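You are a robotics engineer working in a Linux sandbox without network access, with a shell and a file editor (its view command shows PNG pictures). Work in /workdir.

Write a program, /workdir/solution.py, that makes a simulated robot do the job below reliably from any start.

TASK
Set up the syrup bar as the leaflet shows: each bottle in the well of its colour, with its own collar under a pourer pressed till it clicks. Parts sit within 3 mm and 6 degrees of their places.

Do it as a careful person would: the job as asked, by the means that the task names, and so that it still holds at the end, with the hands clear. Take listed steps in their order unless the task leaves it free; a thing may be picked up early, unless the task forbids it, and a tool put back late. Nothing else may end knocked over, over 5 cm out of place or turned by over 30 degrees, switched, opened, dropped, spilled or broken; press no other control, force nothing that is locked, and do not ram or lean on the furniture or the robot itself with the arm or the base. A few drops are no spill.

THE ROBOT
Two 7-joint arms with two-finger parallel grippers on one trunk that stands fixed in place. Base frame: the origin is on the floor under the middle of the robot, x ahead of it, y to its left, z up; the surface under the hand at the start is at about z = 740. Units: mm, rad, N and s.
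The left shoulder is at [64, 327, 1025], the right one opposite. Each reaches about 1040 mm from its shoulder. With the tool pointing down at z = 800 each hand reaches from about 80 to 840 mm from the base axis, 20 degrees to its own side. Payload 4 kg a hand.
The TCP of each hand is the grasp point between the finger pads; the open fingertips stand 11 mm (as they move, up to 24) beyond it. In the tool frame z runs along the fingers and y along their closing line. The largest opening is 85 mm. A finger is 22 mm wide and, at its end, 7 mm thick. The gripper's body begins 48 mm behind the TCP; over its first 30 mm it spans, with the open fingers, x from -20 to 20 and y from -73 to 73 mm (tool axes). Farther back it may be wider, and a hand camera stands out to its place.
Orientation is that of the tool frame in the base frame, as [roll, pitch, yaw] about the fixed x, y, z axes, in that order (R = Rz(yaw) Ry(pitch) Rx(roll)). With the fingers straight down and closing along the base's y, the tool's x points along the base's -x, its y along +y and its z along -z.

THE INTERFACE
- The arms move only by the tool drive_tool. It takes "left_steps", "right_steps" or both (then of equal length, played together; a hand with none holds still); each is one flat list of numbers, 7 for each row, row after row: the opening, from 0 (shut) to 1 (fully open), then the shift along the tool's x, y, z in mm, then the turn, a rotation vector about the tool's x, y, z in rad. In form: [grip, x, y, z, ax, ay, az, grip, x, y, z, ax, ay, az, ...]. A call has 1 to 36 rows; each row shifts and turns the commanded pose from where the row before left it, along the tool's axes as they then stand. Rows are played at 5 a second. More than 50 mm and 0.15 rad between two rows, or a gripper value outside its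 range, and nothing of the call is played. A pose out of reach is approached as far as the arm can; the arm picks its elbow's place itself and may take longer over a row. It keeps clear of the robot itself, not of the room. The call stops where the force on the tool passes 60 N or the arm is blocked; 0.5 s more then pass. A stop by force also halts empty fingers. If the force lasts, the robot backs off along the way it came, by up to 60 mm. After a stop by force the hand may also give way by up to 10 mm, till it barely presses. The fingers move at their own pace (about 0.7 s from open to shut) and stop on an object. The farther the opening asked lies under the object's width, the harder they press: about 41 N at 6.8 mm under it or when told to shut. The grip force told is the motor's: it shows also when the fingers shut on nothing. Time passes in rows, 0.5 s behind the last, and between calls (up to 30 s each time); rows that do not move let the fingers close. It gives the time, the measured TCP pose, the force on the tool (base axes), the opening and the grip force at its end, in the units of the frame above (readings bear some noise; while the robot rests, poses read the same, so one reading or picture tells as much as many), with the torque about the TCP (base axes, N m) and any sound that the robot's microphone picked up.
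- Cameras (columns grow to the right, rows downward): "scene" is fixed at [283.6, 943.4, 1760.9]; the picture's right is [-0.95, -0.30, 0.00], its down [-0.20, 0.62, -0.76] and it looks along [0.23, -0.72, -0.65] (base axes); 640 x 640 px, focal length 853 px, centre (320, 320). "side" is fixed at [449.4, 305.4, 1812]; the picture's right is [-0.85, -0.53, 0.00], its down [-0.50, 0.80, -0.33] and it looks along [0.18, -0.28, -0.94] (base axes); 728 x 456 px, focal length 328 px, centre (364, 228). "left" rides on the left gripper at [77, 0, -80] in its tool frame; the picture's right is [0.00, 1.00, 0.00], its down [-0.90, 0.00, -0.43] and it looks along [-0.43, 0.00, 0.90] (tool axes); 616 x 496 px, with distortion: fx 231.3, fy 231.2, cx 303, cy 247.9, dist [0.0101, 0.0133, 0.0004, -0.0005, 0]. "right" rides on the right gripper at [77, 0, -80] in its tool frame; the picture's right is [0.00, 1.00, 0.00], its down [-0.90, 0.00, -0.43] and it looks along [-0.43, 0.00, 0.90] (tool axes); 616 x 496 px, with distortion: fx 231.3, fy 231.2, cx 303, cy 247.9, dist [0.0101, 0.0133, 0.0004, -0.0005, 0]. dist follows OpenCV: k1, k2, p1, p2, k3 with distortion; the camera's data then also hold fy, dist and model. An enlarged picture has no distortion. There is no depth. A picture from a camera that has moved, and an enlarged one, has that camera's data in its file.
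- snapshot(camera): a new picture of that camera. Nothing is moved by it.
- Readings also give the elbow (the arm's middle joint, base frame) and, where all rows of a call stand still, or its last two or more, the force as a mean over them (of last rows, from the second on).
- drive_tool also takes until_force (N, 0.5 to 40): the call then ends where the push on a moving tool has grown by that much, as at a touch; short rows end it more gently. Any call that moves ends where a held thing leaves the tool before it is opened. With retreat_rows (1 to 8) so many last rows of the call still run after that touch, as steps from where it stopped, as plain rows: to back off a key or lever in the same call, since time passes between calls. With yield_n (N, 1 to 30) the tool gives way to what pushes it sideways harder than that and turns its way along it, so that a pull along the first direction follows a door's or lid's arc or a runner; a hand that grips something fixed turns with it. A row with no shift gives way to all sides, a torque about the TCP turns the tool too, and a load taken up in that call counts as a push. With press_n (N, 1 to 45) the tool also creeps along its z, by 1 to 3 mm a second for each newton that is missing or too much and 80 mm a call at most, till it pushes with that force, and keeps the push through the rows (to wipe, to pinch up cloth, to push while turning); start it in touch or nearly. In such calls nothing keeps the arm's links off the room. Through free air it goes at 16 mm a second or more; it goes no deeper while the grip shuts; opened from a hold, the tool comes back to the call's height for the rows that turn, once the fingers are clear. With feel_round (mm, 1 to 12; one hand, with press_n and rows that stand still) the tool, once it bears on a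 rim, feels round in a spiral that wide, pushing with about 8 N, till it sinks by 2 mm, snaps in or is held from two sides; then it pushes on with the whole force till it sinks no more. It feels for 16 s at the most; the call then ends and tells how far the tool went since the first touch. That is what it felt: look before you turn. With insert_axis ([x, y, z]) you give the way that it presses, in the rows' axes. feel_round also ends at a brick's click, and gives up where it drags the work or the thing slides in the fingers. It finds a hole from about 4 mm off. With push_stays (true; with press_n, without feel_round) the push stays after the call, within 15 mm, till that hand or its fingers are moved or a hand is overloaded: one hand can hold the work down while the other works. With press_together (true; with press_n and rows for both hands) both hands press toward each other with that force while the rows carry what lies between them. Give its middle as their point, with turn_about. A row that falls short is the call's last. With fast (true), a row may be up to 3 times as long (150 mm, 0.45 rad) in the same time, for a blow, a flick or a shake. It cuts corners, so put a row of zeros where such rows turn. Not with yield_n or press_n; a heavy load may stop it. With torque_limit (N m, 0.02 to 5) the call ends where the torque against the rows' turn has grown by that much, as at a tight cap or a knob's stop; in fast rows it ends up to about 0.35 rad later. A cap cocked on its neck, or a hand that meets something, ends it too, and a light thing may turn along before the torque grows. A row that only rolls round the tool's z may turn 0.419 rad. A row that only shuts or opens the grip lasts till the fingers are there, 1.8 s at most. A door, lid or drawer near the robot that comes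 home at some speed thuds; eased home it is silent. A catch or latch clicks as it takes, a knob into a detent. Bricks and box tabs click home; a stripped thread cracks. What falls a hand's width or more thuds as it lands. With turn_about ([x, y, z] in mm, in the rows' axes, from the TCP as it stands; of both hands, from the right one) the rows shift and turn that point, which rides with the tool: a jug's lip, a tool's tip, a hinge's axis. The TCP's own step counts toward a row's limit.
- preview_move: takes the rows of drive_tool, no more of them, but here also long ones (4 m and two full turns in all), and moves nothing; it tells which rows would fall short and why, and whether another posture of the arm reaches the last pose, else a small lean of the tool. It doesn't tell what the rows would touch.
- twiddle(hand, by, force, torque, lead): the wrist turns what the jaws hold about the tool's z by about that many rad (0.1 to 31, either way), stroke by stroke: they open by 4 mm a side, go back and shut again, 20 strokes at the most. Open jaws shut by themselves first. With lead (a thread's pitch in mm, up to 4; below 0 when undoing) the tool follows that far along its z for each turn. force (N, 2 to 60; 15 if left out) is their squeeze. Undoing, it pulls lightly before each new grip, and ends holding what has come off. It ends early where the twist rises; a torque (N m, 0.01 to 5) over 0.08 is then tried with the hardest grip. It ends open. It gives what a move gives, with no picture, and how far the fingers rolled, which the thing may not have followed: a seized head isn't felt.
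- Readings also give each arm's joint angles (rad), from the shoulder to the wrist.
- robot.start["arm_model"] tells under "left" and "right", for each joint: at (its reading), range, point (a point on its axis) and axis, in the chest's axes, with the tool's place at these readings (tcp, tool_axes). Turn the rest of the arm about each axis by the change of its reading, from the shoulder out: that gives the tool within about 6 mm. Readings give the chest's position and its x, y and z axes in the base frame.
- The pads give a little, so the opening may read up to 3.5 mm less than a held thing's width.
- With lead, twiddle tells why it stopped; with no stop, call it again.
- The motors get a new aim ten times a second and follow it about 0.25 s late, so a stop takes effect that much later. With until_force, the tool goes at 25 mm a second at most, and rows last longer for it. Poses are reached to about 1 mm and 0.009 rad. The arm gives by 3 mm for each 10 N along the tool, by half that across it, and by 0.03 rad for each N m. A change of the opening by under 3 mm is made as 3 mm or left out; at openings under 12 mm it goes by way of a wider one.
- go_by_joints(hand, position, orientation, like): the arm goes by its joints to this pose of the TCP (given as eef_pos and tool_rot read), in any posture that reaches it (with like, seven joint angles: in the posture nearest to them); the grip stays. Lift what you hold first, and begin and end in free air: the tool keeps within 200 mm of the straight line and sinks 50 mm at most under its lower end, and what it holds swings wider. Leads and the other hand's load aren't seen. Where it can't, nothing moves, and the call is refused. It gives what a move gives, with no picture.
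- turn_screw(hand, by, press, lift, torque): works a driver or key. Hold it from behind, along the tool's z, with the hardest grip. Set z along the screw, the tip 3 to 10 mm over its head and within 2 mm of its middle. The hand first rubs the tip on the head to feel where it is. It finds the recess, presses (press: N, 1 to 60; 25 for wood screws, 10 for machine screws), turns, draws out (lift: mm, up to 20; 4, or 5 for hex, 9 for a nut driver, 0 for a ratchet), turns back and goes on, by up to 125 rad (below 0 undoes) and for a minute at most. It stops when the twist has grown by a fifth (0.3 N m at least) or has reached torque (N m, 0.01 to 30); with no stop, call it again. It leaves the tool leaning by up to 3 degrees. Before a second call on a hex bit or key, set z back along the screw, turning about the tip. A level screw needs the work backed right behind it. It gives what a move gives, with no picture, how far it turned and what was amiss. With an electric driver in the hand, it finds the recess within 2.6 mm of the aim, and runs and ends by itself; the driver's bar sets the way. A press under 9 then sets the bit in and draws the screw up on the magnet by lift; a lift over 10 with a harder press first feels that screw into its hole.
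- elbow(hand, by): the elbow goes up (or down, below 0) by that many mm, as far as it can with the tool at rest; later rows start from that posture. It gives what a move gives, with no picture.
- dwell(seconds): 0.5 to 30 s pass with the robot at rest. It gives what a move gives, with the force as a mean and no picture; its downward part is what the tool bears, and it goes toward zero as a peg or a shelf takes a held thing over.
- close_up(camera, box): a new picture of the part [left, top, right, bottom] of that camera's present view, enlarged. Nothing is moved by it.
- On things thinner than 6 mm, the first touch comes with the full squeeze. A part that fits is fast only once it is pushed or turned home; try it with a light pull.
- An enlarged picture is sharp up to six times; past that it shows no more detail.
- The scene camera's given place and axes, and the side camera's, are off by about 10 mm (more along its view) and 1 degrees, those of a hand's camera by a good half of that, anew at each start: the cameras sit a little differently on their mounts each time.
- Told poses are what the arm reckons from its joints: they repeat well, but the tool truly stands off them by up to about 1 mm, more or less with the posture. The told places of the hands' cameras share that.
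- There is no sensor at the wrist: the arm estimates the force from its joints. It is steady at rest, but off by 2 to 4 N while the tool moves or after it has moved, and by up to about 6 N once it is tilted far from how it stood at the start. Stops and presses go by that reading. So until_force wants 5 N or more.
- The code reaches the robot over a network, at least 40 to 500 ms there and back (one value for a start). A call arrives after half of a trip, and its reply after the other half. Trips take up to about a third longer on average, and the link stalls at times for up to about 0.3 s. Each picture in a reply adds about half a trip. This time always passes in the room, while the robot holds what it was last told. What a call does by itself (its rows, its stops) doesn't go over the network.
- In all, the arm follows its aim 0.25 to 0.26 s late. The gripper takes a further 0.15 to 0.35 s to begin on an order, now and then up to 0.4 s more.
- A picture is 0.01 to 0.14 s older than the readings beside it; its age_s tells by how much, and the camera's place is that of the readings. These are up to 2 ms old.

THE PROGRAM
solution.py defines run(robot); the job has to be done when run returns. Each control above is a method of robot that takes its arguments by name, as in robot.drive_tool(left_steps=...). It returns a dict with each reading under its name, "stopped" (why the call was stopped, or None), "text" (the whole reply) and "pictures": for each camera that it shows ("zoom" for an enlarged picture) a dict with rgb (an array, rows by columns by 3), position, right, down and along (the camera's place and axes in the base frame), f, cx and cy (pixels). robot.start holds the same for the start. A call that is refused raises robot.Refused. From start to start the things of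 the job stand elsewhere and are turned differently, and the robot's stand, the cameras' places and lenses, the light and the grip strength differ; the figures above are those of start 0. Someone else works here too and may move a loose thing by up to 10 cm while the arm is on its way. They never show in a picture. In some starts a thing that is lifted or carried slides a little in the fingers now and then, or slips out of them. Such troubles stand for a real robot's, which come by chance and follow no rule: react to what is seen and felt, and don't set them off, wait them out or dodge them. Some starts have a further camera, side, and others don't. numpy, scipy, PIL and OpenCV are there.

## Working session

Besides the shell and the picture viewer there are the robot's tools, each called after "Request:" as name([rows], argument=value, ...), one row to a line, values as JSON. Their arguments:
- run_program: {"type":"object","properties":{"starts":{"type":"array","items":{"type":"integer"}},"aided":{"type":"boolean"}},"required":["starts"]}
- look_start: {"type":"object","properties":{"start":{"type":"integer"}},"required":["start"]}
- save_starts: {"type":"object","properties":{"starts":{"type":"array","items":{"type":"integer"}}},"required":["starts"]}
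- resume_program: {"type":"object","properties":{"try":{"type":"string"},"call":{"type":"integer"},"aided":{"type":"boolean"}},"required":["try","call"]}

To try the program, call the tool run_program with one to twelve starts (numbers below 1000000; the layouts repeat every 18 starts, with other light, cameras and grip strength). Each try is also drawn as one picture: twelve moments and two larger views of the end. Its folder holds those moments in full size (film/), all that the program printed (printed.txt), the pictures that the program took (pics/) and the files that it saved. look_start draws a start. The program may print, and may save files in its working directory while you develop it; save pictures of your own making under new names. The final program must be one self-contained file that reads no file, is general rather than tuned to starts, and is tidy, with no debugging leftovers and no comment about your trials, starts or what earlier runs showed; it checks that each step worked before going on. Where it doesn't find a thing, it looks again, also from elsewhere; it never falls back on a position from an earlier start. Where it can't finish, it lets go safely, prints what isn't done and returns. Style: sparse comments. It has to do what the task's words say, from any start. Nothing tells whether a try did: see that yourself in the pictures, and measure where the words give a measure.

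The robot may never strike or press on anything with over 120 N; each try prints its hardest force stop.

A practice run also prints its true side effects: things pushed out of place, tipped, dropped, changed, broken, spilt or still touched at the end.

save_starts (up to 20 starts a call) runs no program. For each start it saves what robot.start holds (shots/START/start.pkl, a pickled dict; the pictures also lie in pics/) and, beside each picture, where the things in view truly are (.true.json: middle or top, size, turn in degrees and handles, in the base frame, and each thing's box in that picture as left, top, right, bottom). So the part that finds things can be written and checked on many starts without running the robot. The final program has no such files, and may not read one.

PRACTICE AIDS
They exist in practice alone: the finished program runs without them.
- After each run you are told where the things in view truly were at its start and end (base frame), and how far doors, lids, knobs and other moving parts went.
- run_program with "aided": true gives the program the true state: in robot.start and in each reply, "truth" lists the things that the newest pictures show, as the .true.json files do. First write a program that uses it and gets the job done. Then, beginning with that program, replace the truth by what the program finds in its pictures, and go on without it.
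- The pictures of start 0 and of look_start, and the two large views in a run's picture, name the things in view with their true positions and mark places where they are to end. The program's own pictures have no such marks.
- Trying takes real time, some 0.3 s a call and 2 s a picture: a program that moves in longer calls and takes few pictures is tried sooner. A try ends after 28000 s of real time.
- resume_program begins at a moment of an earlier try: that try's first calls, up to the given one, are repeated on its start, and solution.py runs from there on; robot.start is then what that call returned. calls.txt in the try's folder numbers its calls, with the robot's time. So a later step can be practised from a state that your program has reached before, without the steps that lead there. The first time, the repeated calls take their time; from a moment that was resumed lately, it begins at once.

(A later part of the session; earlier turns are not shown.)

```bash
cd /workdir; cat src/c_parts.py
```

```text
# Weights on red, green and blue that rise from the table (or from white) into each stuff.
CONTRAST = {"red": (0.75, -0.55, -0.3), "yellow": (0.42, 0.25, -0.87), "green": (-0.62, 0.77, -0.15),
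            "purple": (0.05, -0.66, 0.76), "blue": (-0.6, 0.0, 0.79), "pink": (0.66, -0.75, 0.07),
            "wood": (0.7, -0.17, -0.7), "teal": (-0.8, 1.0, 0.0), "dark": (-0.15, -0.15, -0.1), "bright": (0.2, 0.2, 0.2)}
LYING = turn("y", 90)


def marks(stuff, weight, points):
    return [(stuff, weight / len(points), point) for point in np.asarray(points, float)]


def flat(xs, ys, z):
    return box(xs, ys, (z,))


class Rest:
    """A way for a thing to rest on the table, with the marks that it then shows around its origin."""

    def __init__(self, marks, rot=np.eye(3), height=0.0, yaws=(0,)):
        self.marks, self.frame, self.yaws = marks, pose(rot, (0, 0, height)), yaws


class Part:
    """A loose thing. Its frame has the origin under its middle and z up, as it stands in the finished bar."""

    def __init__(self, kind, colour=None):
        self.kind, self.colour = kind, colour
        self.name = f"{colour} {kind}" if colour else kind
        self.small = kind in ("collar", "pourer")
        self.frame, self.circles, self.misses = None, [], 0
        self.placed = self.perched = self.sure = False
        around = range(0, 360, 10)
        if kind == "bottle":
            self.pieces = [(colour, lathe((23, 0), (24.8, 2), (24.8, 52))), ("plain", lathe((25, 51), (25, 85))),
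                           (colour, lathe((24.8, 85), (24.8, 96), (24, 105), (22, 112), (19, 118), (16, 122))),
                           ("plain", lathe((11.8, 122), (11.8, 146), (10.9, 148)))]
            self.circles = [(colour, 8.9, 148.0), ("plain", 10.9, 148.0)]
            self.solids = [(25, 0, 122), (12, 122, 148)]
            self.rests = [
                Rest(marks(colour, 0.4, ring(10, 20, 4)) + marks(colour, 0.6, ring(16, 104, 8))
                     + marks(colour, -0.4, ring(42, 112, 8))),
                Rest(marks(colour, 1, flat((8, 20, 90, 102, 112), (-13, 0, 13), 28))
                     + marks(colour, -0.5, flat((10, 60, 110), (-40, 40), 24))
                     + marks(colour, -0.4, flat((-20, 136), (0,), 24)), LYING, 25, around)]
        elif kind == "collar":
            self.pieces = [(colour, lathe((17.5, 0), (18, 0.6), (18, 11.4), (17.5, 12)))]
            self.circles = [(colour, 17.6, 12.0), (colour, -12.8, 12.0)]
            self.solids = [(18, 0, 12)]
            self.rests = [
                Rest(marks(colour, 1, ring(15.3, 8, 12)) + marks(colour, -0.8, ring(26, 8, 12))
                     + marks(colour, -0.2, ring(2, 8, 2))),
                Rest(marks(colour, 1, flat((3, 9), (-13, -5, 5, 13), 20))
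                     + marks(colour, -0.9, flat((-10, 22), (-10, 0, 10), 20)), LYING, 18, range(0, 180, 10))]
        elif kind == "pourer":
            self.pieces = [("dark", lathe((15.2, 0), (15.7, 0.6), (15.7, 17.3), (12, 19.5))),
                           ("plain", lathe((4.2, 24), (2.8, 48)))]
            self.circles = [("plain", 2.8, 48.0), ("plain", 12.2, 0.0), ("plain", 15.2, 0.0)]
            self.solids = [(16, 0, 20), (5, 20, 48)]
            self.rests = [
                Rest(marks("dark", 0.75, flat((3, 9, 15), (-11, 0, 11), 16))
                     + marks("steel", 0.4, flat((29, 34, 39, 44), (0,), 16))
                     + marks("dark", -0.3, flat((-11, 30), (-11, 11), 16))
                     + marks("dark", -0.3, flat((3, 15), (-24, 24), 16))
                     + marks("steel", -0.3, flat((34, 44), (-10, 10), 16)), LYING, 16, around),
                Rest(marks("dark", 0.75, ring(12, 12, 10)) + marks("steel", 0.3, box((0,), (0,), (32, 44)))
                     + marks("dark", -0.7, ring(24, 12, 10)))]
        elif kind == "cup":
            self.pieces = [("plain", lathe((25, 0), (25, 86))), (None, lathe((18, 86), (19, 120)))]
            self.circles = [("dark", 22.8, 86.0), ("plain", 25.0, 86.0)]
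            self.solids = [(25, 0, 86), (20, 86, 120)]
            self.rests = [
                Rest(marks("straws", 0.7, ring(8, 108, 6)) + marks("dark", 0.7, ring(19, 86, 10))
                     + marks("dark", -0.3, ring(30, 86, 10)) + marks("straws", -0.5, ring(50, 108, 8))),
                Rest(marks("straws", 0.7, flat((98, 110), (-8, 8), 28))
                     + marks("steel", 0.4, flat((10, 40, 70), (-12, 12), 28))
                     + marks("steel", -0.4, flat((10, 40, 70), (-38, 38), 28))
                     + marks("straws", -0.3, flat((40, 160), (0,), 28)), LYING, 25, around)]
        elif kind == "post":
            self.pieces = [("wood", lathe((6, 0), (7, 1), (7, 190))), ("plain", lathe((4, 190), (4, 203), (2, 207.9)))]
            self.circles = [("bright", 2.0, 208.0), ("plain", 7.0, 190.0)]
            self.solids = [(7, 0, 190), (4, 190, 208)]
            self.rests = [
                Rest([]),
                Rest(marks("wood", 0.9, flat(range(6, 190, 20), (0,), 8)) + marks("steel", 0.2, [(200, 0, 8)])
                     + marks("wood", -0.5, flat((20, 100, 180), (-16, 16), 8))
                     + marks("wood", -0.3, flat((-12, 206), (0,), 8)), LYING, 7, range(0, 360, 3))]
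        elif kind == "sign":
            self.pieces = [("pink", box((-156, 156), (-4, 4), (0, 50)))] + [
                ("pink", box((132 * s, 156 * s), (-14, 14), (0, 16))) for s in (1, -1)]
            self.solids = []
            ends = (-148, -130, -110, 110, 130, 148)
            self.rests = [
                Rest(marks("pink", 1, box(ends, (0,), (12, 44))) + marks("pink", -0.5, flat(ends, (-20, 20), 52))
                     + marks("pink", -0.4, flat((-172, 172), (0,), 28)), yaws=range(0, 180, 2))]
        elif kind == "block":
            self.pieces = [("wood", box((-60, 60), (-25, 25), (0, BLOCK_TOP)))]
            self.rests = [
                Rest(marks("wood", 1, flat((-52, -12, 12, 52), (-18, 0, 18), BLOCK_TOP))
                     + marks("wood", -0.6, flat((-50, 0, 50), (-42, 42), BLOCK_TOP))
                     + marks("wood", -0.4, flat((-76, 76), (-15, 15), BLOCK_TOP)), yaws=range(0, 180, 3))]

    @property
    def settled(self):
        """Whether it is at its place: done, or perched there and still to be put right."""
        return self.placed or self.perched

    @property
    def rest(self):
        return min(self.rests, key=lambda rest: 0 if self.frame is None else abs(rest.frame[2, 2] - self.frame[2, 2]))

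    def hulls(self, frame=None):
        return [apply(self.frame if frame is None else frame, points) for _, points in self.pieces]

    def middle(self, frame=None):
        return np.vstack(self.hulls(frame)).mean(0)

    def edges(self, view, frame):
        """Runs of edge points: each with its normals into the stuff, the stuff, and the pixels that hide it."""
        hulls = self.hulls(frame)
        far = [np.linalg.norm(hull.mean(0) - view.place) for hull in hulls]
        for k, ((stuff, _), world) in enumerate(zip(self.pieces, hulls)):
            if stuff is None:
                continue
            uv = view.project(world)
            order = cv2.convexHull(uv.astype(np.float32), returnPoints=False).ravel()
            order = np.r_[order, order[0]]
            sides = np.diff(uv[order], axis=0)
            length = np.r_[0, np.cumsum(np.linalg.norm(np.diff(world[order], axis=0), axis=1) + 1e-6)]
            at = np.linspace(0, length[-1], int(np.clip(length[-1] / 2, 24, 160)), endpoint=False) + 0.5
            points = np.stack([np.interp(at, length, world[order, d]) for d in range(3)], -1)
            normal = unit(sides[np.searchsorted(length, at) - 1])[:, ::-1] * [1, -1]
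            normal *= np.sign(dot(uv.mean(0) - view.project(points), normal))[:, None]
            nearer = [hull for j, hull in enumerate(hulls) if j != k and (far[j] < far[k] or self.kind == "sign")]
            yield points, normal, stuff, view.cover(nearer, 0.7)
        for stuff, radius, z in self.circles:
            if dot(view.place - apply(frame, [0, 0, z]), frame[:3, 2]) * (1 if z else -1) > 15:
                count = int(12 + 3 * abs(radius))
                points = apply(frame, ring(abs(radius), z, count))
                out = ring(np.sign(radius), 0, count) @ frame[:3, :3].T
                above = [hull for hull, (_, own) in zip(hulls, self.pieces) if own[:, 2].min() >= z > 0]
                yield points, view.across(points, np.cross(out, frame[:3, 2]), -out), stuff, view.cover(above, 0)


class Rack:
    @staticmethod
    def edges(view, frame):
        points, inward = rack_edges()
        points, inward = apply(frame, points), inward @ frame[:3, :3].T
        yield points, view.across(points, np.cross(inward, UP), inward), "teal", False


RACK_REST = Rest(marks("teal", 1, flat((-30, 34, 64), range(-216, 217, 72), RACK_TOP))
                 + marks("teal", -0.5, flat((-90, 100), range(-200, 201, 80), RACK_TOP))
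                 + marks("teal", -0.5, flat((-30, 50), (-260, 260), RACK_TOP)), yaws=range(-30, 31, 2))
LEAFLET_LEAN = pose(turn("y", 29))
LEAFLET_REST = Rest(
    marks("teal", 1, apply(LEAFLET_LEAN, box((0,), (-14, -26, -172, -184), (58, 68))))
    + marks("teal", 0.5, apply(LEAFLET_LEAN, box((0,), (-43, -71, -100, -128, -156), (36, 54))))
    + marks("teal", -0.5, apply(LEAFLET_LEAN, box((0,), (-20, -100, -180), (6, 86))))
    + marks("teal", -0.3, apply(LEAFLET_LEAN, box((0,), (8, -202), (30, 60))))
    + marks("steel", 0.3, apply(LEAFLET_LEAN, box((0,), (20, 185, -175), (95, 130)))), yaws=range(-24, 25, 3))


def search(views, rest, region, step, table, hidden=(), count=1):
    """The likeliest frames of a thing that rests so within the region, each with its score."""
    pad = int(max(np.linalg.norm(point[:2]) for _, _, point in rest.marks) / step) + 1
    nx, ny = int((region[1] - region[0]) / step) + 1, int((region[3] - region[2]) / step) + 1
    xs, ys = region[0] + step * np.arange(-pad, nx + pad), region[2] + step * np.arange(-pad, ny + pad)
    masks = [view.map("hand") | view.cover(hidden, 1.5) for view in views]
    weights = np.array([(view.f / np.linalg.norm(grid(xs, ys, table) - view.place, axis=-1)) ** 2 for view in views])
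    layers = {}
    for stuff, z in {(stuff, round(point[2])) for stuff, _, point in rest.marks}:
        seen = np.array([view.sample(np.where(mask, np.float32("nan"), view.map(stuff)), grid(xs, ys, table + z))
                         for view, mask in zip(views, masks)])
        total = (weights * np.isfinite(seen)).sum(0) + 0.01 * (len(views) - 1) + 1e-6
        layers[stuff, z] = (np.nansum(weights * seen, 0) / total).astype(np.float32)
    best, best_yaw = np.full((nx, ny), -9.0), np.zeros((nx, ny))
    for yaw in rest.yaws:
        score, rot = np.zeros((nx, ny), np.float32), turn("z", yaw)
        for stuff, weight, point in rest.marks:
            i, j = np.round((rot @ point)[:2] / step).astype(int) + pad
            score += weight * layers[stuff, round(point[2])][i:i + nx, j:j + ny]
        best_yaw[score > best] = yaw
        best = np.maximum(best, score)
    found = []
    for _ in range(count):
        i, j = np.unravel_index(cv2.blur(best, (3, 3)).argmax(), best.shape)
        found.append((pose(turn("z", best_yaw[i, j]), (xs[i + pad], ys[j + pad], table)) @ rest.frame, best[i, j]))
        cv2.circle(best, (int(j), int(i)), int(16 / step), -9.0, -1)
    return found


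def outline(view, thing, frame, masked, floor=0.0):
    """Points on the edges that the thing shows in this view, with normals into the stuff and its name."""
    shown = []
    for points, normal, stuff, covered in thing.edges(view, frame):
        free = (view.sample((~(covered | masked)).astype(np.float32), points) > 0.99) & (points[:, 2] > floor)
        if free.any():
            shown.append((points[free], normal[free], stuff))
    return shown


def fit(views, thing, frame, twists, reaches=(5, 3, 1.5, 1), hidden=(), floor=0.0):
    """Moves the frame along the twists till the thing's edges lie on the pictures' edges.

    Each twist is a shift and a turn about the frame's origin, as large as one may expect. Returns the
    frame and the share of the thing's outline that the pictures bear out, NaN if hardly any of it shows.
    """
    twists, held, share = np.asarray(twists, float), np.zeros(len(twists)), 0.0
    views = [view for view in views if view.faces(frame[:3, 3])]
    masks = [view.map("hand") | view.cover(hidden, 1.5) for view in views]
    for reach in reaches:
        blocks, total = [], 0
        for view, masked in zip(views, masks):
            for points, normal, stuff in outline(view, thing, frame, masked, floor):
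                if stuff == "plain":
                    continue
                scale = view.scale(points)
                offset, slope, _ = find_edges(view.map(CONTRAST[stuff]), view.project(points), normal,
                                              int(reach * np.median(scale) + 1.5))
                ok = slope > 0.005 / max(1, view.f / 600)
                g = view.gradient(points, normal)
                jac = np.c_[g, np.cross(points - frame[:3, 3], g)] @ twists.T
                blocks.append((jac[ok], offset[ok], np.maximum(reach / 4 * scale[ok], 0.5),
                               np.maximum(0.7 * scale[ok], 1.0)))
                total += len(points)
        if total < 12:
            return frame, np.nan
        jac, offset, sigma, near = (np.concatenate(column) for column in zip(*blocks))
        step, rest = solve(jac, offset, sigma, held, np.ones(len(twists)))
        held += step
        move = step @ twists
        frame = pose(cv2.Rodrigues(move[3:])[0] @ frame[:3, :3], frame[:3, 3] + move[:3])
        share = (abs(rest) < near).sum() / total
    return frame, share


def match(view, thing, frame, twists, hidden=(), floor=0.0, pivot=None):
    """Like fit, for one close view: tries many poses and goes by the edges' directions, not their colours."""
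    runs = outline(view, thing, frame, view.map("hand") | view.cover(hidden, 1.5), floor)
    if sum(len(run[0]) for run in runs) < 12:
        return frame, np.nan
    points, normal = (np.concatenate([run[k] for run in runs]) for k in (0, 1))
    facing = np.round(np.arctan2(normal[:, 1], normal[:, 0]) * 12 / np.pi).astype(int) % 12
    weight = 1 / np.sqrt(np.bincount(facing)[facing] + 4)
    scale, pivot = view.scale(points), frame[:3, 3] if pivot is None else pivot
    random, best = np.random.default_rng(0), np.zeros((1, len(twists)))
    for spread, blur in ((1.2, 1.2), (0.4, 0.7), (0.15, 0.5), (0.06, 0.5), (0.02, 0.5)):
        tried = np.vstack([best, np.repeat(best, 1500 // len(best), 0)])
        tried[len(best):] += random.normal(0, spread, tried[len(best):].shape)
        moves = tried @ twists
        motions = pose(Rotation.from_rotvec(moves[:, 3:]).as_matrix(), pivot + moves[:, :3]) @ pose(pos=-pivot)
        u, v = np.moveaxis(view.project(apply(motions, points)).round().clip(0, view.size - 1).astype(int), -1, 0)
        off = view.map("edges")[facing, v, u] / np.maximum(blur * scale, 1.5)
        share = np.exp(-0.5 * off ** 2) @ weight / weight.sum()
        order = np.argsort(0.01 * (tried ** 2).sum(1) - share)
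        best = tried[order[:15]]
    return motions[order[0]] @ frame, share[order[0]]


def table_twists(rest, spread=6.0):
    return np.diag([1, 1, 0, 0, 0, 1 / 40])[[0, 1, 5][:2 + (len(rest.yaws) > 1)]] * spread


def sightings(views, part, rest, region, table, hidden, count, step=3.0):
    """Frames that the part may have in this rest, each with how well the pictures bear it out, the best first."""
    found = []
    for frame, score in search(views, rest, region, step, table, hidden, count):
        if score > 0.15:
            reaches = (9, 5, 3, 1.5, 1) if part.kind in ("bottle", "block", "cup") else (5, 3, 1.5, 1)
            frame, share = fit(views, part, frame, table_twists(rest), reaches, hidden)
            found.append((np.sqrt(score * np.nan_to_num(share)), frame))
    found.sort(key=lambda sighting: -sighting[0])
    return [(quality, frame) for k, (quality, frame) in enumerate(found)
            if all(np.linalg.norm((frame - other)[:3, 3]) > 25 for _, other in found[:k])]
```

```bash
cd /workdir; cat src/d_plan.py
```

```text
UPPER_ARM, FOREARM, WRIST = 420.0, 314.0, 310.0
FULL_REACH = 727.0
WIDE = 85.0


def attitude(azimuth, tilt, roll=0.0):
    """Tool axes with the camera toward the azimuth and the fingers tilted from straight down toward the camera."""
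    return turn("z", azimuth) @ turn("x", roll) @ turn("y", np.negative(tilt)) @ np.diag([1.0, -1, -1])


def attitude_angles(frame):
    x, y, z = frame[:3, :3].T
    azimuth = np.arctan2(y[0], -y[1])
    ahead = np.array([np.cos(azimuth), np.sin(azimuth), 0])
    return np.degrees([azimuth, np.arctan2(z @ ahead, x @ ahead), np.arcsin(-y[2])])


def posture(shoulder, tools):
    """With the elbow up: shoulder-to-wrist distance, wrist and elbow points, and the three wrist angles."""
    z = tools[..., :3, 2]
    wrist = tools[..., :3, 3] - WRIST * z
    span = np.linalg.norm(wrist - shoulder, axis=-1, keepdims=True)
    out = (wrist - shoulder) / span
    up = unit(UP - out * out[..., 2:])
    foot = (UPPER_ARM ** 2 - FOREARM ** 2 + span ** 2) / (2 * span)
    elbow = shoulder + foot * out + np.sqrt(np.maximum(UPPER_ARM ** 2 - foot ** 2, 0)) * up
    fore = unit(wrist - elbow)
    hinge = unit(np.cross(fore, z))
    swing = lambda a, b, axis: np.degrees(np.arctan2(dot(np.cross(a, b), axis), dot(a, b)))
    return (span[..., 0], wrist, elbow, swing(np.cross(up, out), hinge, fore), swing(fore, z, hinge),
            swing(hinge, -tools[..., :3, 1], z))


def strain(shoulder, tools):
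    """How awkward these tool poses are for the arm; infinite where they are out of its range."""
    span, _, _, twist, bend, roll = posture(shoulder, tools)
    cost = (ramp(span, 690, FULL_REACH) + ramp(span, 400, 300) + 1.5 * ramp(bend, 35, 10) + ramp(bend, 98, 113)
            + ramp(abs(twist), 90, 140) + ramp(abs(roll), 120, 160) + abs(roll) / 400)
    out = (span > FULL_REACH) | (span < 300) | (bend < 10) | (bend > 113) | (abs(twist) > 140) | (abs(roll) > 160)
    return np.where(out, np.inf, cost)


def hand_spheres(gap):
    """Centres and radii, in the tool frame, of spheres that fill out the hand."""
    half, tip = gap / 2, tip_reach(gap)
    finger = ([(x, half + 3.6, tip - back, 3.6) for x in (-7.4, 0, 7.4) for back in (3.6, 11, 20, 30)]
              + [(x, half + 9.5, tip - back, 4) for x in (-4, 4) for back in (10, 18, 26)]
              + [(0, half + 12, tip - 35, 10), (0, half + 20, tip - 48, 12), (0, 56, -74, 14), (0, 38, -88, 15),
                 (0, (half + 78) / 2, (tip - 122) / 2, 12), (0, 18, -69, 21), (56, 24, -151, 26)]
              + [(x, y, z, 7) for x in (-13, 13) for y, z in ((half + 9, tip - 43), ((half + 22) / 2, tip / 2 - 52))])
    body = ([(0, 0, -98, 38), (78, 0, -102, 24), (52, 0, -114, 14), (56, 0, -151, 26), (-44, 0, -94, 18),
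             (-44, 0, -112, 18)] + [(0, 0, z, 48) for z in range(-140, -330, -35)])
    return np.vstack([finger, np.multiply(finger, [1, -1, 1, 1]), body])


class Solid:
    """A box, or a cylinder about z if a radius is given."""

    def __init__(self, frame, xs=(0, 0), ys=(0, 0), zs=(0, 0), radius=None):
        spans = np.array([xs, ys, zs] if radius is None else [(-radius, radius)] * 2 + [zs], float)
        self.frame, self.radius = frame @ pose(pos=spans.mean(1)), radius
        self.half = abs(spans[:, 1] - spans[:, 0]) / 2
        self.corners = apply(frame, box(*spans))

    def distance(self, points):
        local = (points - self.frame[:3, 3]) @ self.frame[:3, :3]
        over = abs(local) - self.half
        if self.radius is not None:
            over = np.stack([np.hypot(local[:, 0], local[:, 1]) - self.radius, over[:, 2]], -1)
        return np.linalg.norm(np.maximum(over, 0), axis=-1) + np.minimum(over.max(-1), 0)


def solids_of(part, frame=None):
    frame = part.frame if frame is None else frame
    if part.kind == "sign":
        return [Solid(frame, *zip(points.min(0), points.max(0))) for _, points in part.pieces]
    return [Solid(frame, zs=(low, high), radius=radius) for radius, low, high in part.solids]


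def clearance(centres, radii, solids, most=30.0):
    """For each set of spheres, how near it comes to any solid."""
    flat_centres = centres.reshape(-1, 3)
    flat_radii = np.broadcast_to(radii, centres.shape[:-1]).ravel()
    near = np.full(len(flat_radii), most)
    low, high = (flat_centres.T - flat_radii - most).copy(), (flat_centres.T + flat_radii + most).copy()
    for solid in solids:
        a, b = solid.corners.min(0), solid.corners.max(0)
        close = np.flatnonzero((low[2] < b[2]) & (low[0] < b[0]) & (high[0] > a[0]) & (low[1] < b[1]) & (high[1] > a[1]))
        near[close] = np.minimum(near[close], solid.distance(flat_centres[close]) - flat_radii[close])
    return near.reshape(centres.shape[:-1]).min(-1)


def arm_spheres(shoulder, tools, gap):
    hand = hand_spheres(gap)
    _, wrist, elbow, *_ = posture(shoulder, tools)
    fore = wrist[:, None] + (elbow - wrist)[:, None] * np.array([0.2, 0.45, 0.7])[:, None]
    return np.concatenate([apply(tools, hand[:, :3]), fore], 1), np.r_[hand[:, 3], 55, 60, 65]


class Grasp:
    """The tool's pose in a part's frame: the part's point `at` lies `deep` behind the fingertips."""

    def __init__(self, width, tilt, at, deep, aside=0.0, cost=0.0, final=True, along=0.0, roll=0.0):
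        rot = attitude(0, tilt, roll)
        self.width, self.cost, self.final = width, cost, final
        self.point = np.array([along, 0, at], float)
        self.frame = pose(rot, self.point - rot @ [-aside * np.sign(tilt), 0, tip_reach(width) - deep])


def from_top(width, at, floor, tilts, aside=0.0, along=0.0, roll=0.0):
    """Grasps along a standing part whose lowest finger corner stays at the floor height."""
    grasps = []
    for tilt in tilts:
        sin, cos = abs(np.sin(np.radians(tilt))), np.cos(np.radians(tilt))
        shift = aside * min(1, abs(tilt) / 25)
        cost = abs(tilt - 5) / 60 + abs(along) / 60 + abs(roll) / 8
        deep = (at - floor - (11 - shift) * sin) / cos
        grasps.append(Grasp(width, tilt, at, deep, shift, cost, not roll, along, roll))
    return grasps


def from_side(width, at, depth, tilts, cost=0.0, final=True, floor=-np.inf):
    """Grasps across a lying part that reach this deep past its axis, and along it not below the floor."""
    grasps = []
    for tilt in tilts:
        sin, cos = np.sin(np.radians(tilt)), np.cos(np.radians(tilt))
        deep = (depth - 11 * abs(cos)) / sin
        for side in (1, -1):
            grasps.append(Grasp(width, tilt * side, max(at, floor + deep * cos + 11 * sin), deep,
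                                cost=cost + abs(tilt - 50) / 120, final=final and tilt <= 90))
    return grasps


def grasps_for(part, frame, fine):
    standing = frame[2, 2] > 0.7
    leans = [*range(-30, 51, 5)] if fine else [-30, -20, -10, 0, 10, 20, 28, 35, 42, 50]
    sides = [*range(35, 141, 5)] if fine else [35, 45, 55, 65, 78, 90, 105, 120, 135]
    steep = [tilt for tilt in sides if 60 < tilt < 125]
    if part.kind == "bottle":
        return from_top(24, 138, 124, leans) if standing else from_side(50, 60, 20, sides, final=False)
    if part.kind == "collar":
        return from_top(36, 6, 1.3, leans, aside=5) if standing else from_side(36, 7, 15, sides, floor=1)
    if part.kind == "cup":
        return from_top(50, 79, 66, leans) if standing else from_side(50, 55, 20, sides)
    if part.kind == "post":
        return from_top(14, 182, 165, leans + [-42]) if standing else from_side(14, 170, 5.5, sides) + [
            Grasp(14, tilt * side, 176, 1.5, -8, cost=0.5) for tilt in (50, 65) for side in (1, -1)]
    if part.kind == "sign":
        return [grasp for along in (0, 40, -40, 80, -80) for roll in ((0, 6, -6, 12, -12, 18, -18) if fine else (0,))
                for grasp in from_top(8, 41, 25, leans + [57], along=along, roll=roll)]
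    if standing:
        return from_top(31.5, 10, 1.5, leans, aside=3)
    return (from_side(31.5, 9, 14, sides, floor=0.5) + from_side(31.5, 9, 9, steep, 0.6, floor=0.5)
            + from_side(7.5, 35, 12, sides, 0.8, False) + from_side(7.5, 35, 7, steep, 1.0, False)
            + fine * (from_side(31.5, 9, 5, steep, 1.5, False) + from_side(7.5, 38, 4, steep, 1.5, False)))


def twins(part, frame, fine):
    """The frames that the part may be said to have, by its symmetry."""
    frames = frame @ pose(turn("z", np.arange(0, 360, 180 if part.kind == "sign" else 4 if fine else 12)))
    if part.kind == "collar" and frame[2, 2] < 0.7:
        frames = np.concatenate([frames, frames @ pose(turn("x", 180), (0, 0, 12))])
    return frames


def rate(shoulder, tools, gaps, solids, table, rise):
    """Cost and finger opening for coming straight down from rise above each of these tool poses."""
    cost = strain(shoulder, tools) + strain(shoulder, shifted(tools, UP * rise)).clip(0, None) * 0.3
    cost[tools[:, 2, 2] > -0.15] = np.inf
    best, opening = np.full(len(tools), np.inf), np.zeros(len(tools))
    ok = np.flatnonzero(np.isfinite(cost))
    for k, gap in enumerate(gaps):
        if len(ok):
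            centres, radii = arm_spheres(shoulder, tools[ok], gap)
            over_table = (centres[..., 2] - radii - table)
            room = np.minimum(clearance(centres, radii, solids), np.where(radii > 5, over_table - 4, 99).min(-1))
            room = np.minimum(room, clearance(centres + UP * 14, radii, solids))
            extra = np.where((room < 1.5) | (over_table.min(-1) < 0.8), np.inf, 2 * ramp(room, 14, 1.5) ** 2 + 0.5 * k)
            opening[ok] = np.where(extra < best[ok], gap, opening[ok])
            best[ok] = np.minimum(best[ok], extra)
            ok = ok[extra > 0.5 * (k + 1)]
    return cost + best, opening


def eased(length, speed):
    """Shares of a way of this length at which rows end: short steps at both ends, speed at most between."""
    marks = [0.0]
    while marks[-1] < length or len(marks) < 2:
        marks.append(marks[-1] + min(speed, 14 + 0.7 * marks[-1], 12 + 0.45 * (length - marks[-1])))
    return np.array(marks[1:]) / marks[-1]


def line(start, end, speed=45.0):
    swing = Rotation.from_matrix(start[:3, :3].T @ end[:3, :3]).as_rotvec()
    way = end[:3, 3] - start[:3, 3]
    share = eased(max(np.linalg.norm(way), 350 * np.linalg.norm(swing)), speed)[:, None]
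    return pose(start[:3, :3] @ Rotation.from_rotvec(share * swing).as_matrix(), start[:3, 3] + share * way)


def arches(start, end, body, table, speed, keep_tilt):
    """Ways up, across and down from start to end for these spheres, the lowest and plainest first."""
    first, last = attitude_angles(start), attitude_angles(end)
    last[0] = first[0] + (last[0] - first[0] + 180) % 360 - 180
    other = last - [360 * np.sign(last[0] - first[0] + 1e-9), 0, 0]
    hang = [(frame[2, 3] - apply(frame, body[:, :3])[:, 2] + body[:, 3]).max() for frame in (start, end)]
    near_by = np.linalg.norm((end - start)[:2, 3]) + 3 * angle_between(start, end) < 60
    for height, goal, dip in product((0,) * int(near_by) + (175, 215, 255, 300, 350), (last, other),
                                     (0,) if keep_tilt else (0, 0.5, 1)):
        a, b = (shifted(frame, UP * max(0, table + height + h - frame[2, 3])) for frame, h in zip((start, end), hang))
        sweep = np.linalg.norm(goal - first) + dip * (abs(first[1]) + abs(goal[1]))
        share = eased(max(np.linalg.norm((b - a)[:3, 3]), 6.2 * sweep), speed)[:, None]
        angles = first + share * (goal - first)
        angles[:, 1:] *= 1 - dip * np.sin(np.pi * share)
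        across = pose(attitude(*angles.T), a[:3, 3] + share * (b - a)[:3, 3])
        yield np.concatenate([line(start, a, 40)] * int(a[2, 3] > start[2, 3]) + [across]
                             + [line(b, end, 40)] * int(b[2, 3] > end[2, 3]))


def within_reach(shoulder, tools, limit):
    """The poses, drawn toward the shoulder where the wrist would be farther from it than the limit."""
    out = posture(shoulder, tools)[1] - shoulder
    spare = np.linalg.norm(out[:, :2], axis=1) - np.sqrt(np.maximum(limit ** 2 - out[:, 2] ** 2, 0))
    return shifted(tools, -unit(out * (1, 1, 0)) * np.maximum(spare, 0)[:, None])


def route(shoulder, start, end, gap, solids, table, load=np.zeros((0, 3)), keep_tilt=False):
    """Tool poses from start to end over everything on the table, or None. load: carried points, tool frame."""
    limit = max(712, *posture(shoulder, np.array([start, end]))[0])
    body = np.vstack([hand_spheres(gap), np.c_[load, np.zeros(len(load))]])

    def slack(tools):
        tools = np.concatenate([start[None], tools])
        span, _, _, twist, bend, roll = posture(shoulder, tools)
        if (span[1:].min() < 280 or bend[1:].min() < min(10, bend[0]) or bend[1:].max() > max(114, bend[0])
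                or abs(np.diff([roll, twist])).max() > 60 or abs(roll[1:]).max() > 168):
            return -np.inf
        dense = np.concatenate([tools[1:], (tools[1:] + tools[:-1]) / 2])
        centres, radii = arm_spheres(shoulder, dense, gap)
        centres, radii = np.concatenate([centres, apply(dense, load)], 1), np.r_[radii, np.zeros(len(load))]
        off = np.min([np.linalg.norm((dense - frame)[:, :2, 3], axis=1) + 2 * angle_between(dense, frame)
                      for frame in (start, end)], 0)
        room = np.minimum(clearance(centres, radii, solids), (centres[..., 2] - radii).min(-1) - table + 2)
        return (room - np.minimum(22, 0.4 * off)).min() if room.min() > 0 else -np.inf

    for aside in np.vstack([(0, 0, 0), ring(110, 0, 8)]):
        lead = within_reach(shoulder, line(start, shifted(start, aside), 25), limit)
        if aside.any() and slack(lead) < -10:
            continue
        best, most = None, -10
        for arch in arches(lead[-1], end, body, table, 38 if len(load) else 45, keep_tilt):
            tools = np.concatenate([lead] * int(aside.any()) + [within_reach(shoulder, arch, limit)])
            spare = slack(tools)
            if spare >= 0:
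                return tools
            if spare > most:
                best, most = tools, spare
        if best is not None:
            return best
    return None
```

```bash
cd /workdir; cat src/e_job.py
```

```text
class Failure(Exception):
    pass


class NoWay(Failure):
    pass


class Link:
    """The robot's controls, with the newest readings and the count of clicks heard."""

    def __init__(self, robot):
        self.robot, self.reading, self.clicks = robot, robot.start, 0

    def call(self, control, **arguments):
        try:
            reply = getattr(self.robot, control)(**arguments)
        except self.robot.Refused as refusal:
            raise Failure(f"{control} was refused: {refusal}") from None
        count_call(reply)  #dev
        if "left_eef_pos" in reply:
            self.reading = reply
        self.clicks += sum(row.startswith("heard") and ("snap" in row or "click" in row)
                           for row in reply["text"].splitlines())
        return reply


class Arm:
    def __init__(self, link, name):
        self.link, self.name, self.side = link, name, 1 if name == "left" else -1
        start = link.reading
        self.shoulder = np.array([60.0, 330.0 * self.side, 0]) + start["chest position"]
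        self.eye, self.opening, self.aim = Eye(), 1.0, self.tool
        self.rest = pose(attitude(15 * self.side, 12), (400, 490 * self.side, 1130))

    def read(self, what):
        return self.link.reading[f"{self.name}_{what}"]

    @property
    def tool(self):
        return pose(Rotation.from_euler("xyz", self.read("tool_rot")).as_matrix(), self.read("eef_pos"))

    @property
    def gap(self):
        return self.read("finger_gap")

    def rows(self, tools, split=True):
        rows, at = [], self.aim
        for tool in tools:
            step = np.linalg.inv(at) @ tool
            count = int(max(np.linalg.norm(step[:3, 3]) / 49, np.radians(angle_between(at, tool)) / 0.147)) + 1
            swing = Rotation.from_matrix(step[:3, :3]).as_rotvec() / (count if split else 1)
            for k in range(count if split else 1):
                shift = Rotation.from_rotvec(-k * swing).apply(step[:3, 3]) / (count if split else 1)
                rows.append([self.opening, *shift, *swing])
            at = tool
        return np.array(rows)

    def drive(self, tools, **options):
        """Plays these tool poses. Returns why the arm stopped early, or None."""
        rows = self.rows(tools)
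        for first in range(0, len(rows), 36):
            reply = self.link.call("drive_tool", **{f"{self.name}_steps": rows[first:first + 36].ravel().tolist()},
                                   **options)
            if reply["stopped"]:
                break
        tool, aim = self.tool, tools[-1]
        astray = np.linalg.norm((tool - aim)[:3, 3]) > 2.5 or angle_between(tool, aim) > 0.7
        trust = 1.0 if reply["stopped"] or astray else 0.25
        swing = Rotation.from_matrix(aim[:3, :3].T @ tool[:3, :3]).as_rotvec()
        self.aim = pose(aim[:3, :3] @ cv2.Rodrigues(trust * swing)[0], (aim + trust * (tool - aim))[:3, 3])
        log(" ", self.name, len(rows), options, "at", tool[:3, 3], attitude_angles(tool).round(1), "err", (tool - aim)[:3, 3], "F", self.read("contact_force"), "gap", self.gap, "q", np.degrees(self.read("joint angles")).round(), notes(reply))  #dev
        return reply["stopped"]

    def move(self, tool, speed=45.0):
        return self.drive([*line(self.aim, tool, speed), tool])

    def creep(self, tool, force, step=5.0):
        """Moves slowly and stops at a touch. Returns whether it touched."""
        count = int(np.linalg.norm((tool - self.aim)[:3, 3]) / step) + 1
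        way = [pose(tool[:3, :3], at) for at in np.linspace(self.aim[:3, 3], tool[:3, 3], count + 1)[1:]]
        return self.drive(way, until_force=force) is not None

    def press(self, force, rows, **options):
        self.drive([self.aim] * rows, press_n=force, insert_axis=(-self.aim[2, :3]).tolist(), **options)
        self.aim = self.tool

    def rise(self, tool):
        """Goes up to the pose, also where a push has left the commanded pose below the measured one."""
        for _ in range(3):
            if self.move(tool, 30) or self.tool[2, 3] > tool[2, 3] - 2.5:
                break

    def open_to(self, gap):
        self.opening = float(np.clip(gap / WIDE, 0, 1))
        return self.drive([self.aim] * 2)

    def holds(self, width):
        return self.read("grasp_force") > 5 and width - 4.5 < self.gap < width + 2.5

    def reaches(self, tools):
        tools = tools[np.unique(np.linspace(0, len(tools) - 1, 36).round().astype(int))]
        try:
            reply = self.link.call("preview_move", **{f"{self.name}_steps": self.rows(tools, False).ravel().tolist()})
        except Failure:
            return False
        if "every row is in reach" not in reply["text"]: log("  preview:", reply["text"][:260])  #dev
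        return "every row is in reach" in reply["text"]

    def unwind(self):
        """Goes to the resting pose in the plain elbow-up posture."""
        self.move(shifted(self.aim, UP * max(0, 1110 - self.aim[2, 3])))
        if self.aim[0, 3] > 560:
            self.move(pose(self.aim[:3, :3], (520, self.aim[1, 3], 1130)))
        self.link.call("go_by_joints", hand=self.name, position=self.rest[:3, 3].tolist(), like=[0, 0.2, 0, 1.7, 0, 0.9, 0],
                       orientation=Rotation.from_matrix(self.rest[:3, :3]).as_euler("xyz").tolist())
        self.aim = self.tool

    def look(self, points=None):
        """A picture of the whole view, or an enlarged one around these points."""
        width, height = CAMERA_SIZE
        frame = [0, 0, width, height]
        if points is not None:
            tool = self.tool
            raw = View({"rgb": np.zeros((height, width, 3)), **CAMERA_LENS}, self.eye, tool, self.gap)
            uv = raw.project(points).clip(0, CAMERA_SIZE)
            half = np.clip((np.ptp(uv, axis=0) / CAMERA_SIZE).max() * 0.6, 1 / 10, 1 / 2) * CAMERA_SIZE
            middle = ((uv.min(0) + uv.max(0)) / 2).clip(half, CAMERA_SIZE - half)
            frame = np.r_[middle - half, middle + half].astype(int).tolist()
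        picture = self.link.call("close_up", camera=self.name, box=frame)["pictures"]["zoom"]
        view = View(picture, self.eye, self.tool, self.gap)
        keep(view)  #dev
        return view


CAMERA_SIZE = np.array([616, 496])
CAMERA_LENS = {"f": 231.3, "cx": 303.0, "cy": 247.9}
# For each kind: height of its origin in the finished bar, and how far it goes down from the first touch.
SEATS = {"bottle": (WELL_FLOOR, 29), "collar": (WELL_FLOOR + 122, 26), "pourer": (WELL_FLOOR + 137, 11),
         "cup": (WELL_FLOOR, 29), "post": (WELL_FLOOR, 29), "sign": (WELL_FLOOR + 190, 18)}
LIFT, HOVER, ABOVE = 42.0, 60.0, 15.0


class Plan:
    """How an arm takes a part and where it sets it: at its goal if final, else at a stopover on the table."""

    def __init__(self, cost, arm, part, grasp, pick, pick_gap, place, place_gap, final):
        self.cost, self.arm, self.part, self.grasp, self.final = cost, arm, part, grasp, final
        self.pick, self.pick_gap, self.place, self.place_gap = pick, pick_gap, place, place_gap
        self.held = np.linalg.inv(grasp.frame)
        self.target = place @ self.held
        self.rise = ABOVE + final * SEATS[part.kind][1]

    def over_target(self):
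        return shifted(self.target @ np.linalg.inv(self.held), UP * self.rise)


class Bench:
    """What is known of the table, and the planning over it."""

    def __init__(self, arms):
        self.arms, self.active = arms, None
        self.rack = self.leaflet = self.block = None
        self.parts = ([Part(kind, colour) for kind in ("bottle", "collar") for colour in FLAVOURS]
                      + [Part(kind) for kind in ["pourer"] * 5 + ["cup", "post", "post", "sign"]])

    @property
    def table(self):
        return TABLE if self.rack is None else self.rack[2, 3]

    def fixtures(self):
        solids = []
        if self.rack is not None:
            solids += [Solid(self.rack, (RACK_FRONT, RACK_BACK), (-RACK_END, RACK_END), (0, RACK_TOP - 0.5)),
                       Solid(self.rack, (RACK_FRONT, RACK_BACK), (-RACK_END - 16, RACK_END + 16), (0, 6))]
        if self.leaflet is not None:
            solids += [Solid(self.leaflet @ LEAFLET_LEAN, (-6, 10), (-216, 216), (0, 330)),
                       Solid(self.leaflet, (40, 200), (-216, 216), (0, 70))]
        if self.block is not None:
            solids.append(Solid(self.block, (-61, 61), (-26, 26), (0, 30)))
        return solids

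    def solids(self, arm, without=None):
        idle = next(other for other in self.arms if other is not arm)
        solids = self.fixtures() + [Solid(pose(pos=idle.rest[:3, 3]), zs=(-30, 450), radius=115)]
        return solids + [solid for part in self.parts if part is not without and part.frame is not None
                         for solid in solids_of(part)]

    def ends(self, arm, part, frame, grasps, margins, rise, fine=False):
        """For each of the grasps, the best few tool poses at this frame: (cost, pose, finger opening)."""
        solids, ends = self.solids(arm, part), {}
        for width in {grasp.width for grasp in grasps}:
            group = [grasp for grasp in grasps if grasp.width == width]
            tools = twins(part, frame, fine)[None] @ np.array([grasp.frame for grasp in group])[:, None]
            rated = rate(arm.shoulder, tools.reshape(-1, 4, 4), np.add(width, margins), solids, self.table, rise)
            for grasp, own, cost, gap in zip(group, tools, *np.reshape(rated, (2, len(group), -1))):
                ends[grasp] = [(cost[k], own[k], gap[k]) for k in np.argsort(cost)[:3] if np.isfinite(cost[k])]
        return {grasp: ends[grasp] for grasp in grasps if ends[grasp]}

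    def picks(self, part, frame, fine=False):
        grasps = grasps_for(part, frame, fine)
        return {arm: self.ends(arm, part, frame, grasps, (18, 9, 5)[:2 + fine], LIFT, fine) for arm in self.arms}

    def plans(self, part, picks, goal, final=True):
        """Ways to set the part at goal after one of these picks, the best first."""
        plans = []
        for arm, own in picks.items():
            grasps = [grasp for grasp in own if grasp.final or not final]
            for grasp, places in self.ends(arm, part, goal, grasps, (12, 7), ABOVE + final * SEATS[part.kind][1]).items():
                for pick, place in product(own[grasp], places):
                    cost = (pick[0] + place[0] + grasp.cost + 0.3 * (arm is not self.active)
                            + angle_between(pick[1], place[1]) / 400)
                    plans.append(Plan(cost, arm, part, grasp, *pick[1:], *place[1:], final))
        return sorted(plans, key=lambda plan: plan.cost)

    def stopovers(self, part):
        """Free places in easy reach where the part can be set down and taken anew."""
        spots = grid(np.arange(400, 561, 20.0), np.arange(-420, 421, 20.0), self.table + 12).reshape(-1, 3)
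        solids = self.solids(self.arms[0], part)
        room = np.minimum(clearance(spots[:, None], 0.0, solids, 200.0 if part.kind == "sign" else 90.0), 999)
        cost = -room + np.linalg.norm(spots[:, :2] - (450, self.rack[1, 3]), axis=1) / 10
        for _ in range(3):
            spot = spots[cost.argmin()]
            if room[cost.argmin()] > (165 if part.kind == "sign" else 42):
                rest = part.rests[0]
                for yaw in range(0, 180 if part.kind == "sign" else 360, 30) if len(rest.yaws) > 1 else (0,):
                    yield pose(turn("z", yaw), (spot[0], spot[1], self.table)) @ rest.frame
            cost[np.linalg.norm(spots - spot, axis=1) < 120] = np.inf

    def options(self, part, goal):
        """Plans that take the part to its goal or, if that is too awkward, to a stopover, the best first."""
        for fine in (False, True):
            picks = self.picks(part, part.frame, fine)
            direct, relayed = self.plans(part, picks, goal)[:30], []
            least = direct[0].cost if direct else np.inf
            for spot in self.stopovers(part) if least > 4.2 and part.kind != "post" else ():
                first = self.plans(part, picks, spot, final=False)[:10]
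                second = self.plans(part, self.picks(part, spot), goal) if first else []
                if second and second[0].cost < least - 0.5:
                    relayed += first
                    total = first[0].cost + second[0].cost
                    for plan in first:
                        plan.cost = 1 + 0.6 * plan.cost + second[0].cost
                    if total < 6:
                        break
            yield from sorted(direct + relayed, key=lambda plan: plan.cost)[:40]

    def carry_way(self, plan, start, end):
        part, arm = plan.part, plan.arm
        if part.kind == "sign":
            load = box(np.linspace(-156, 156, 27), (-12, 12), (0, 50))
        else:
            load = np.vstack([ring(radius, z, 8) for radius, low, high in part.solids
                              for z in np.linspace(low, high, int((high - low) / 30) + 2)])
        return route(arm.shoulder, start, end, plan.grasp.width, self.solids(arm, part), self.table,
                     apply(plan.held, load), keep_tilt=part.kind in ("bottle", "cup") and part.rest is part.rests[0])

    def hover(self, arm, tool, least=HOVER):
        """The pose over this one from which the open hand looks."""
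        tools = np.array([shifted(tool, UP * up) for up in least + np.arange(0, 150, 25)])
        tools = within_reach(arm.shoulder, tools, FULL_REACH)
        room = clearance(*arm_spheres(arm.shoulder, tools, WIDE), self.solids(arm))
        return tools[np.minimum(room, 8).argmax()]
```

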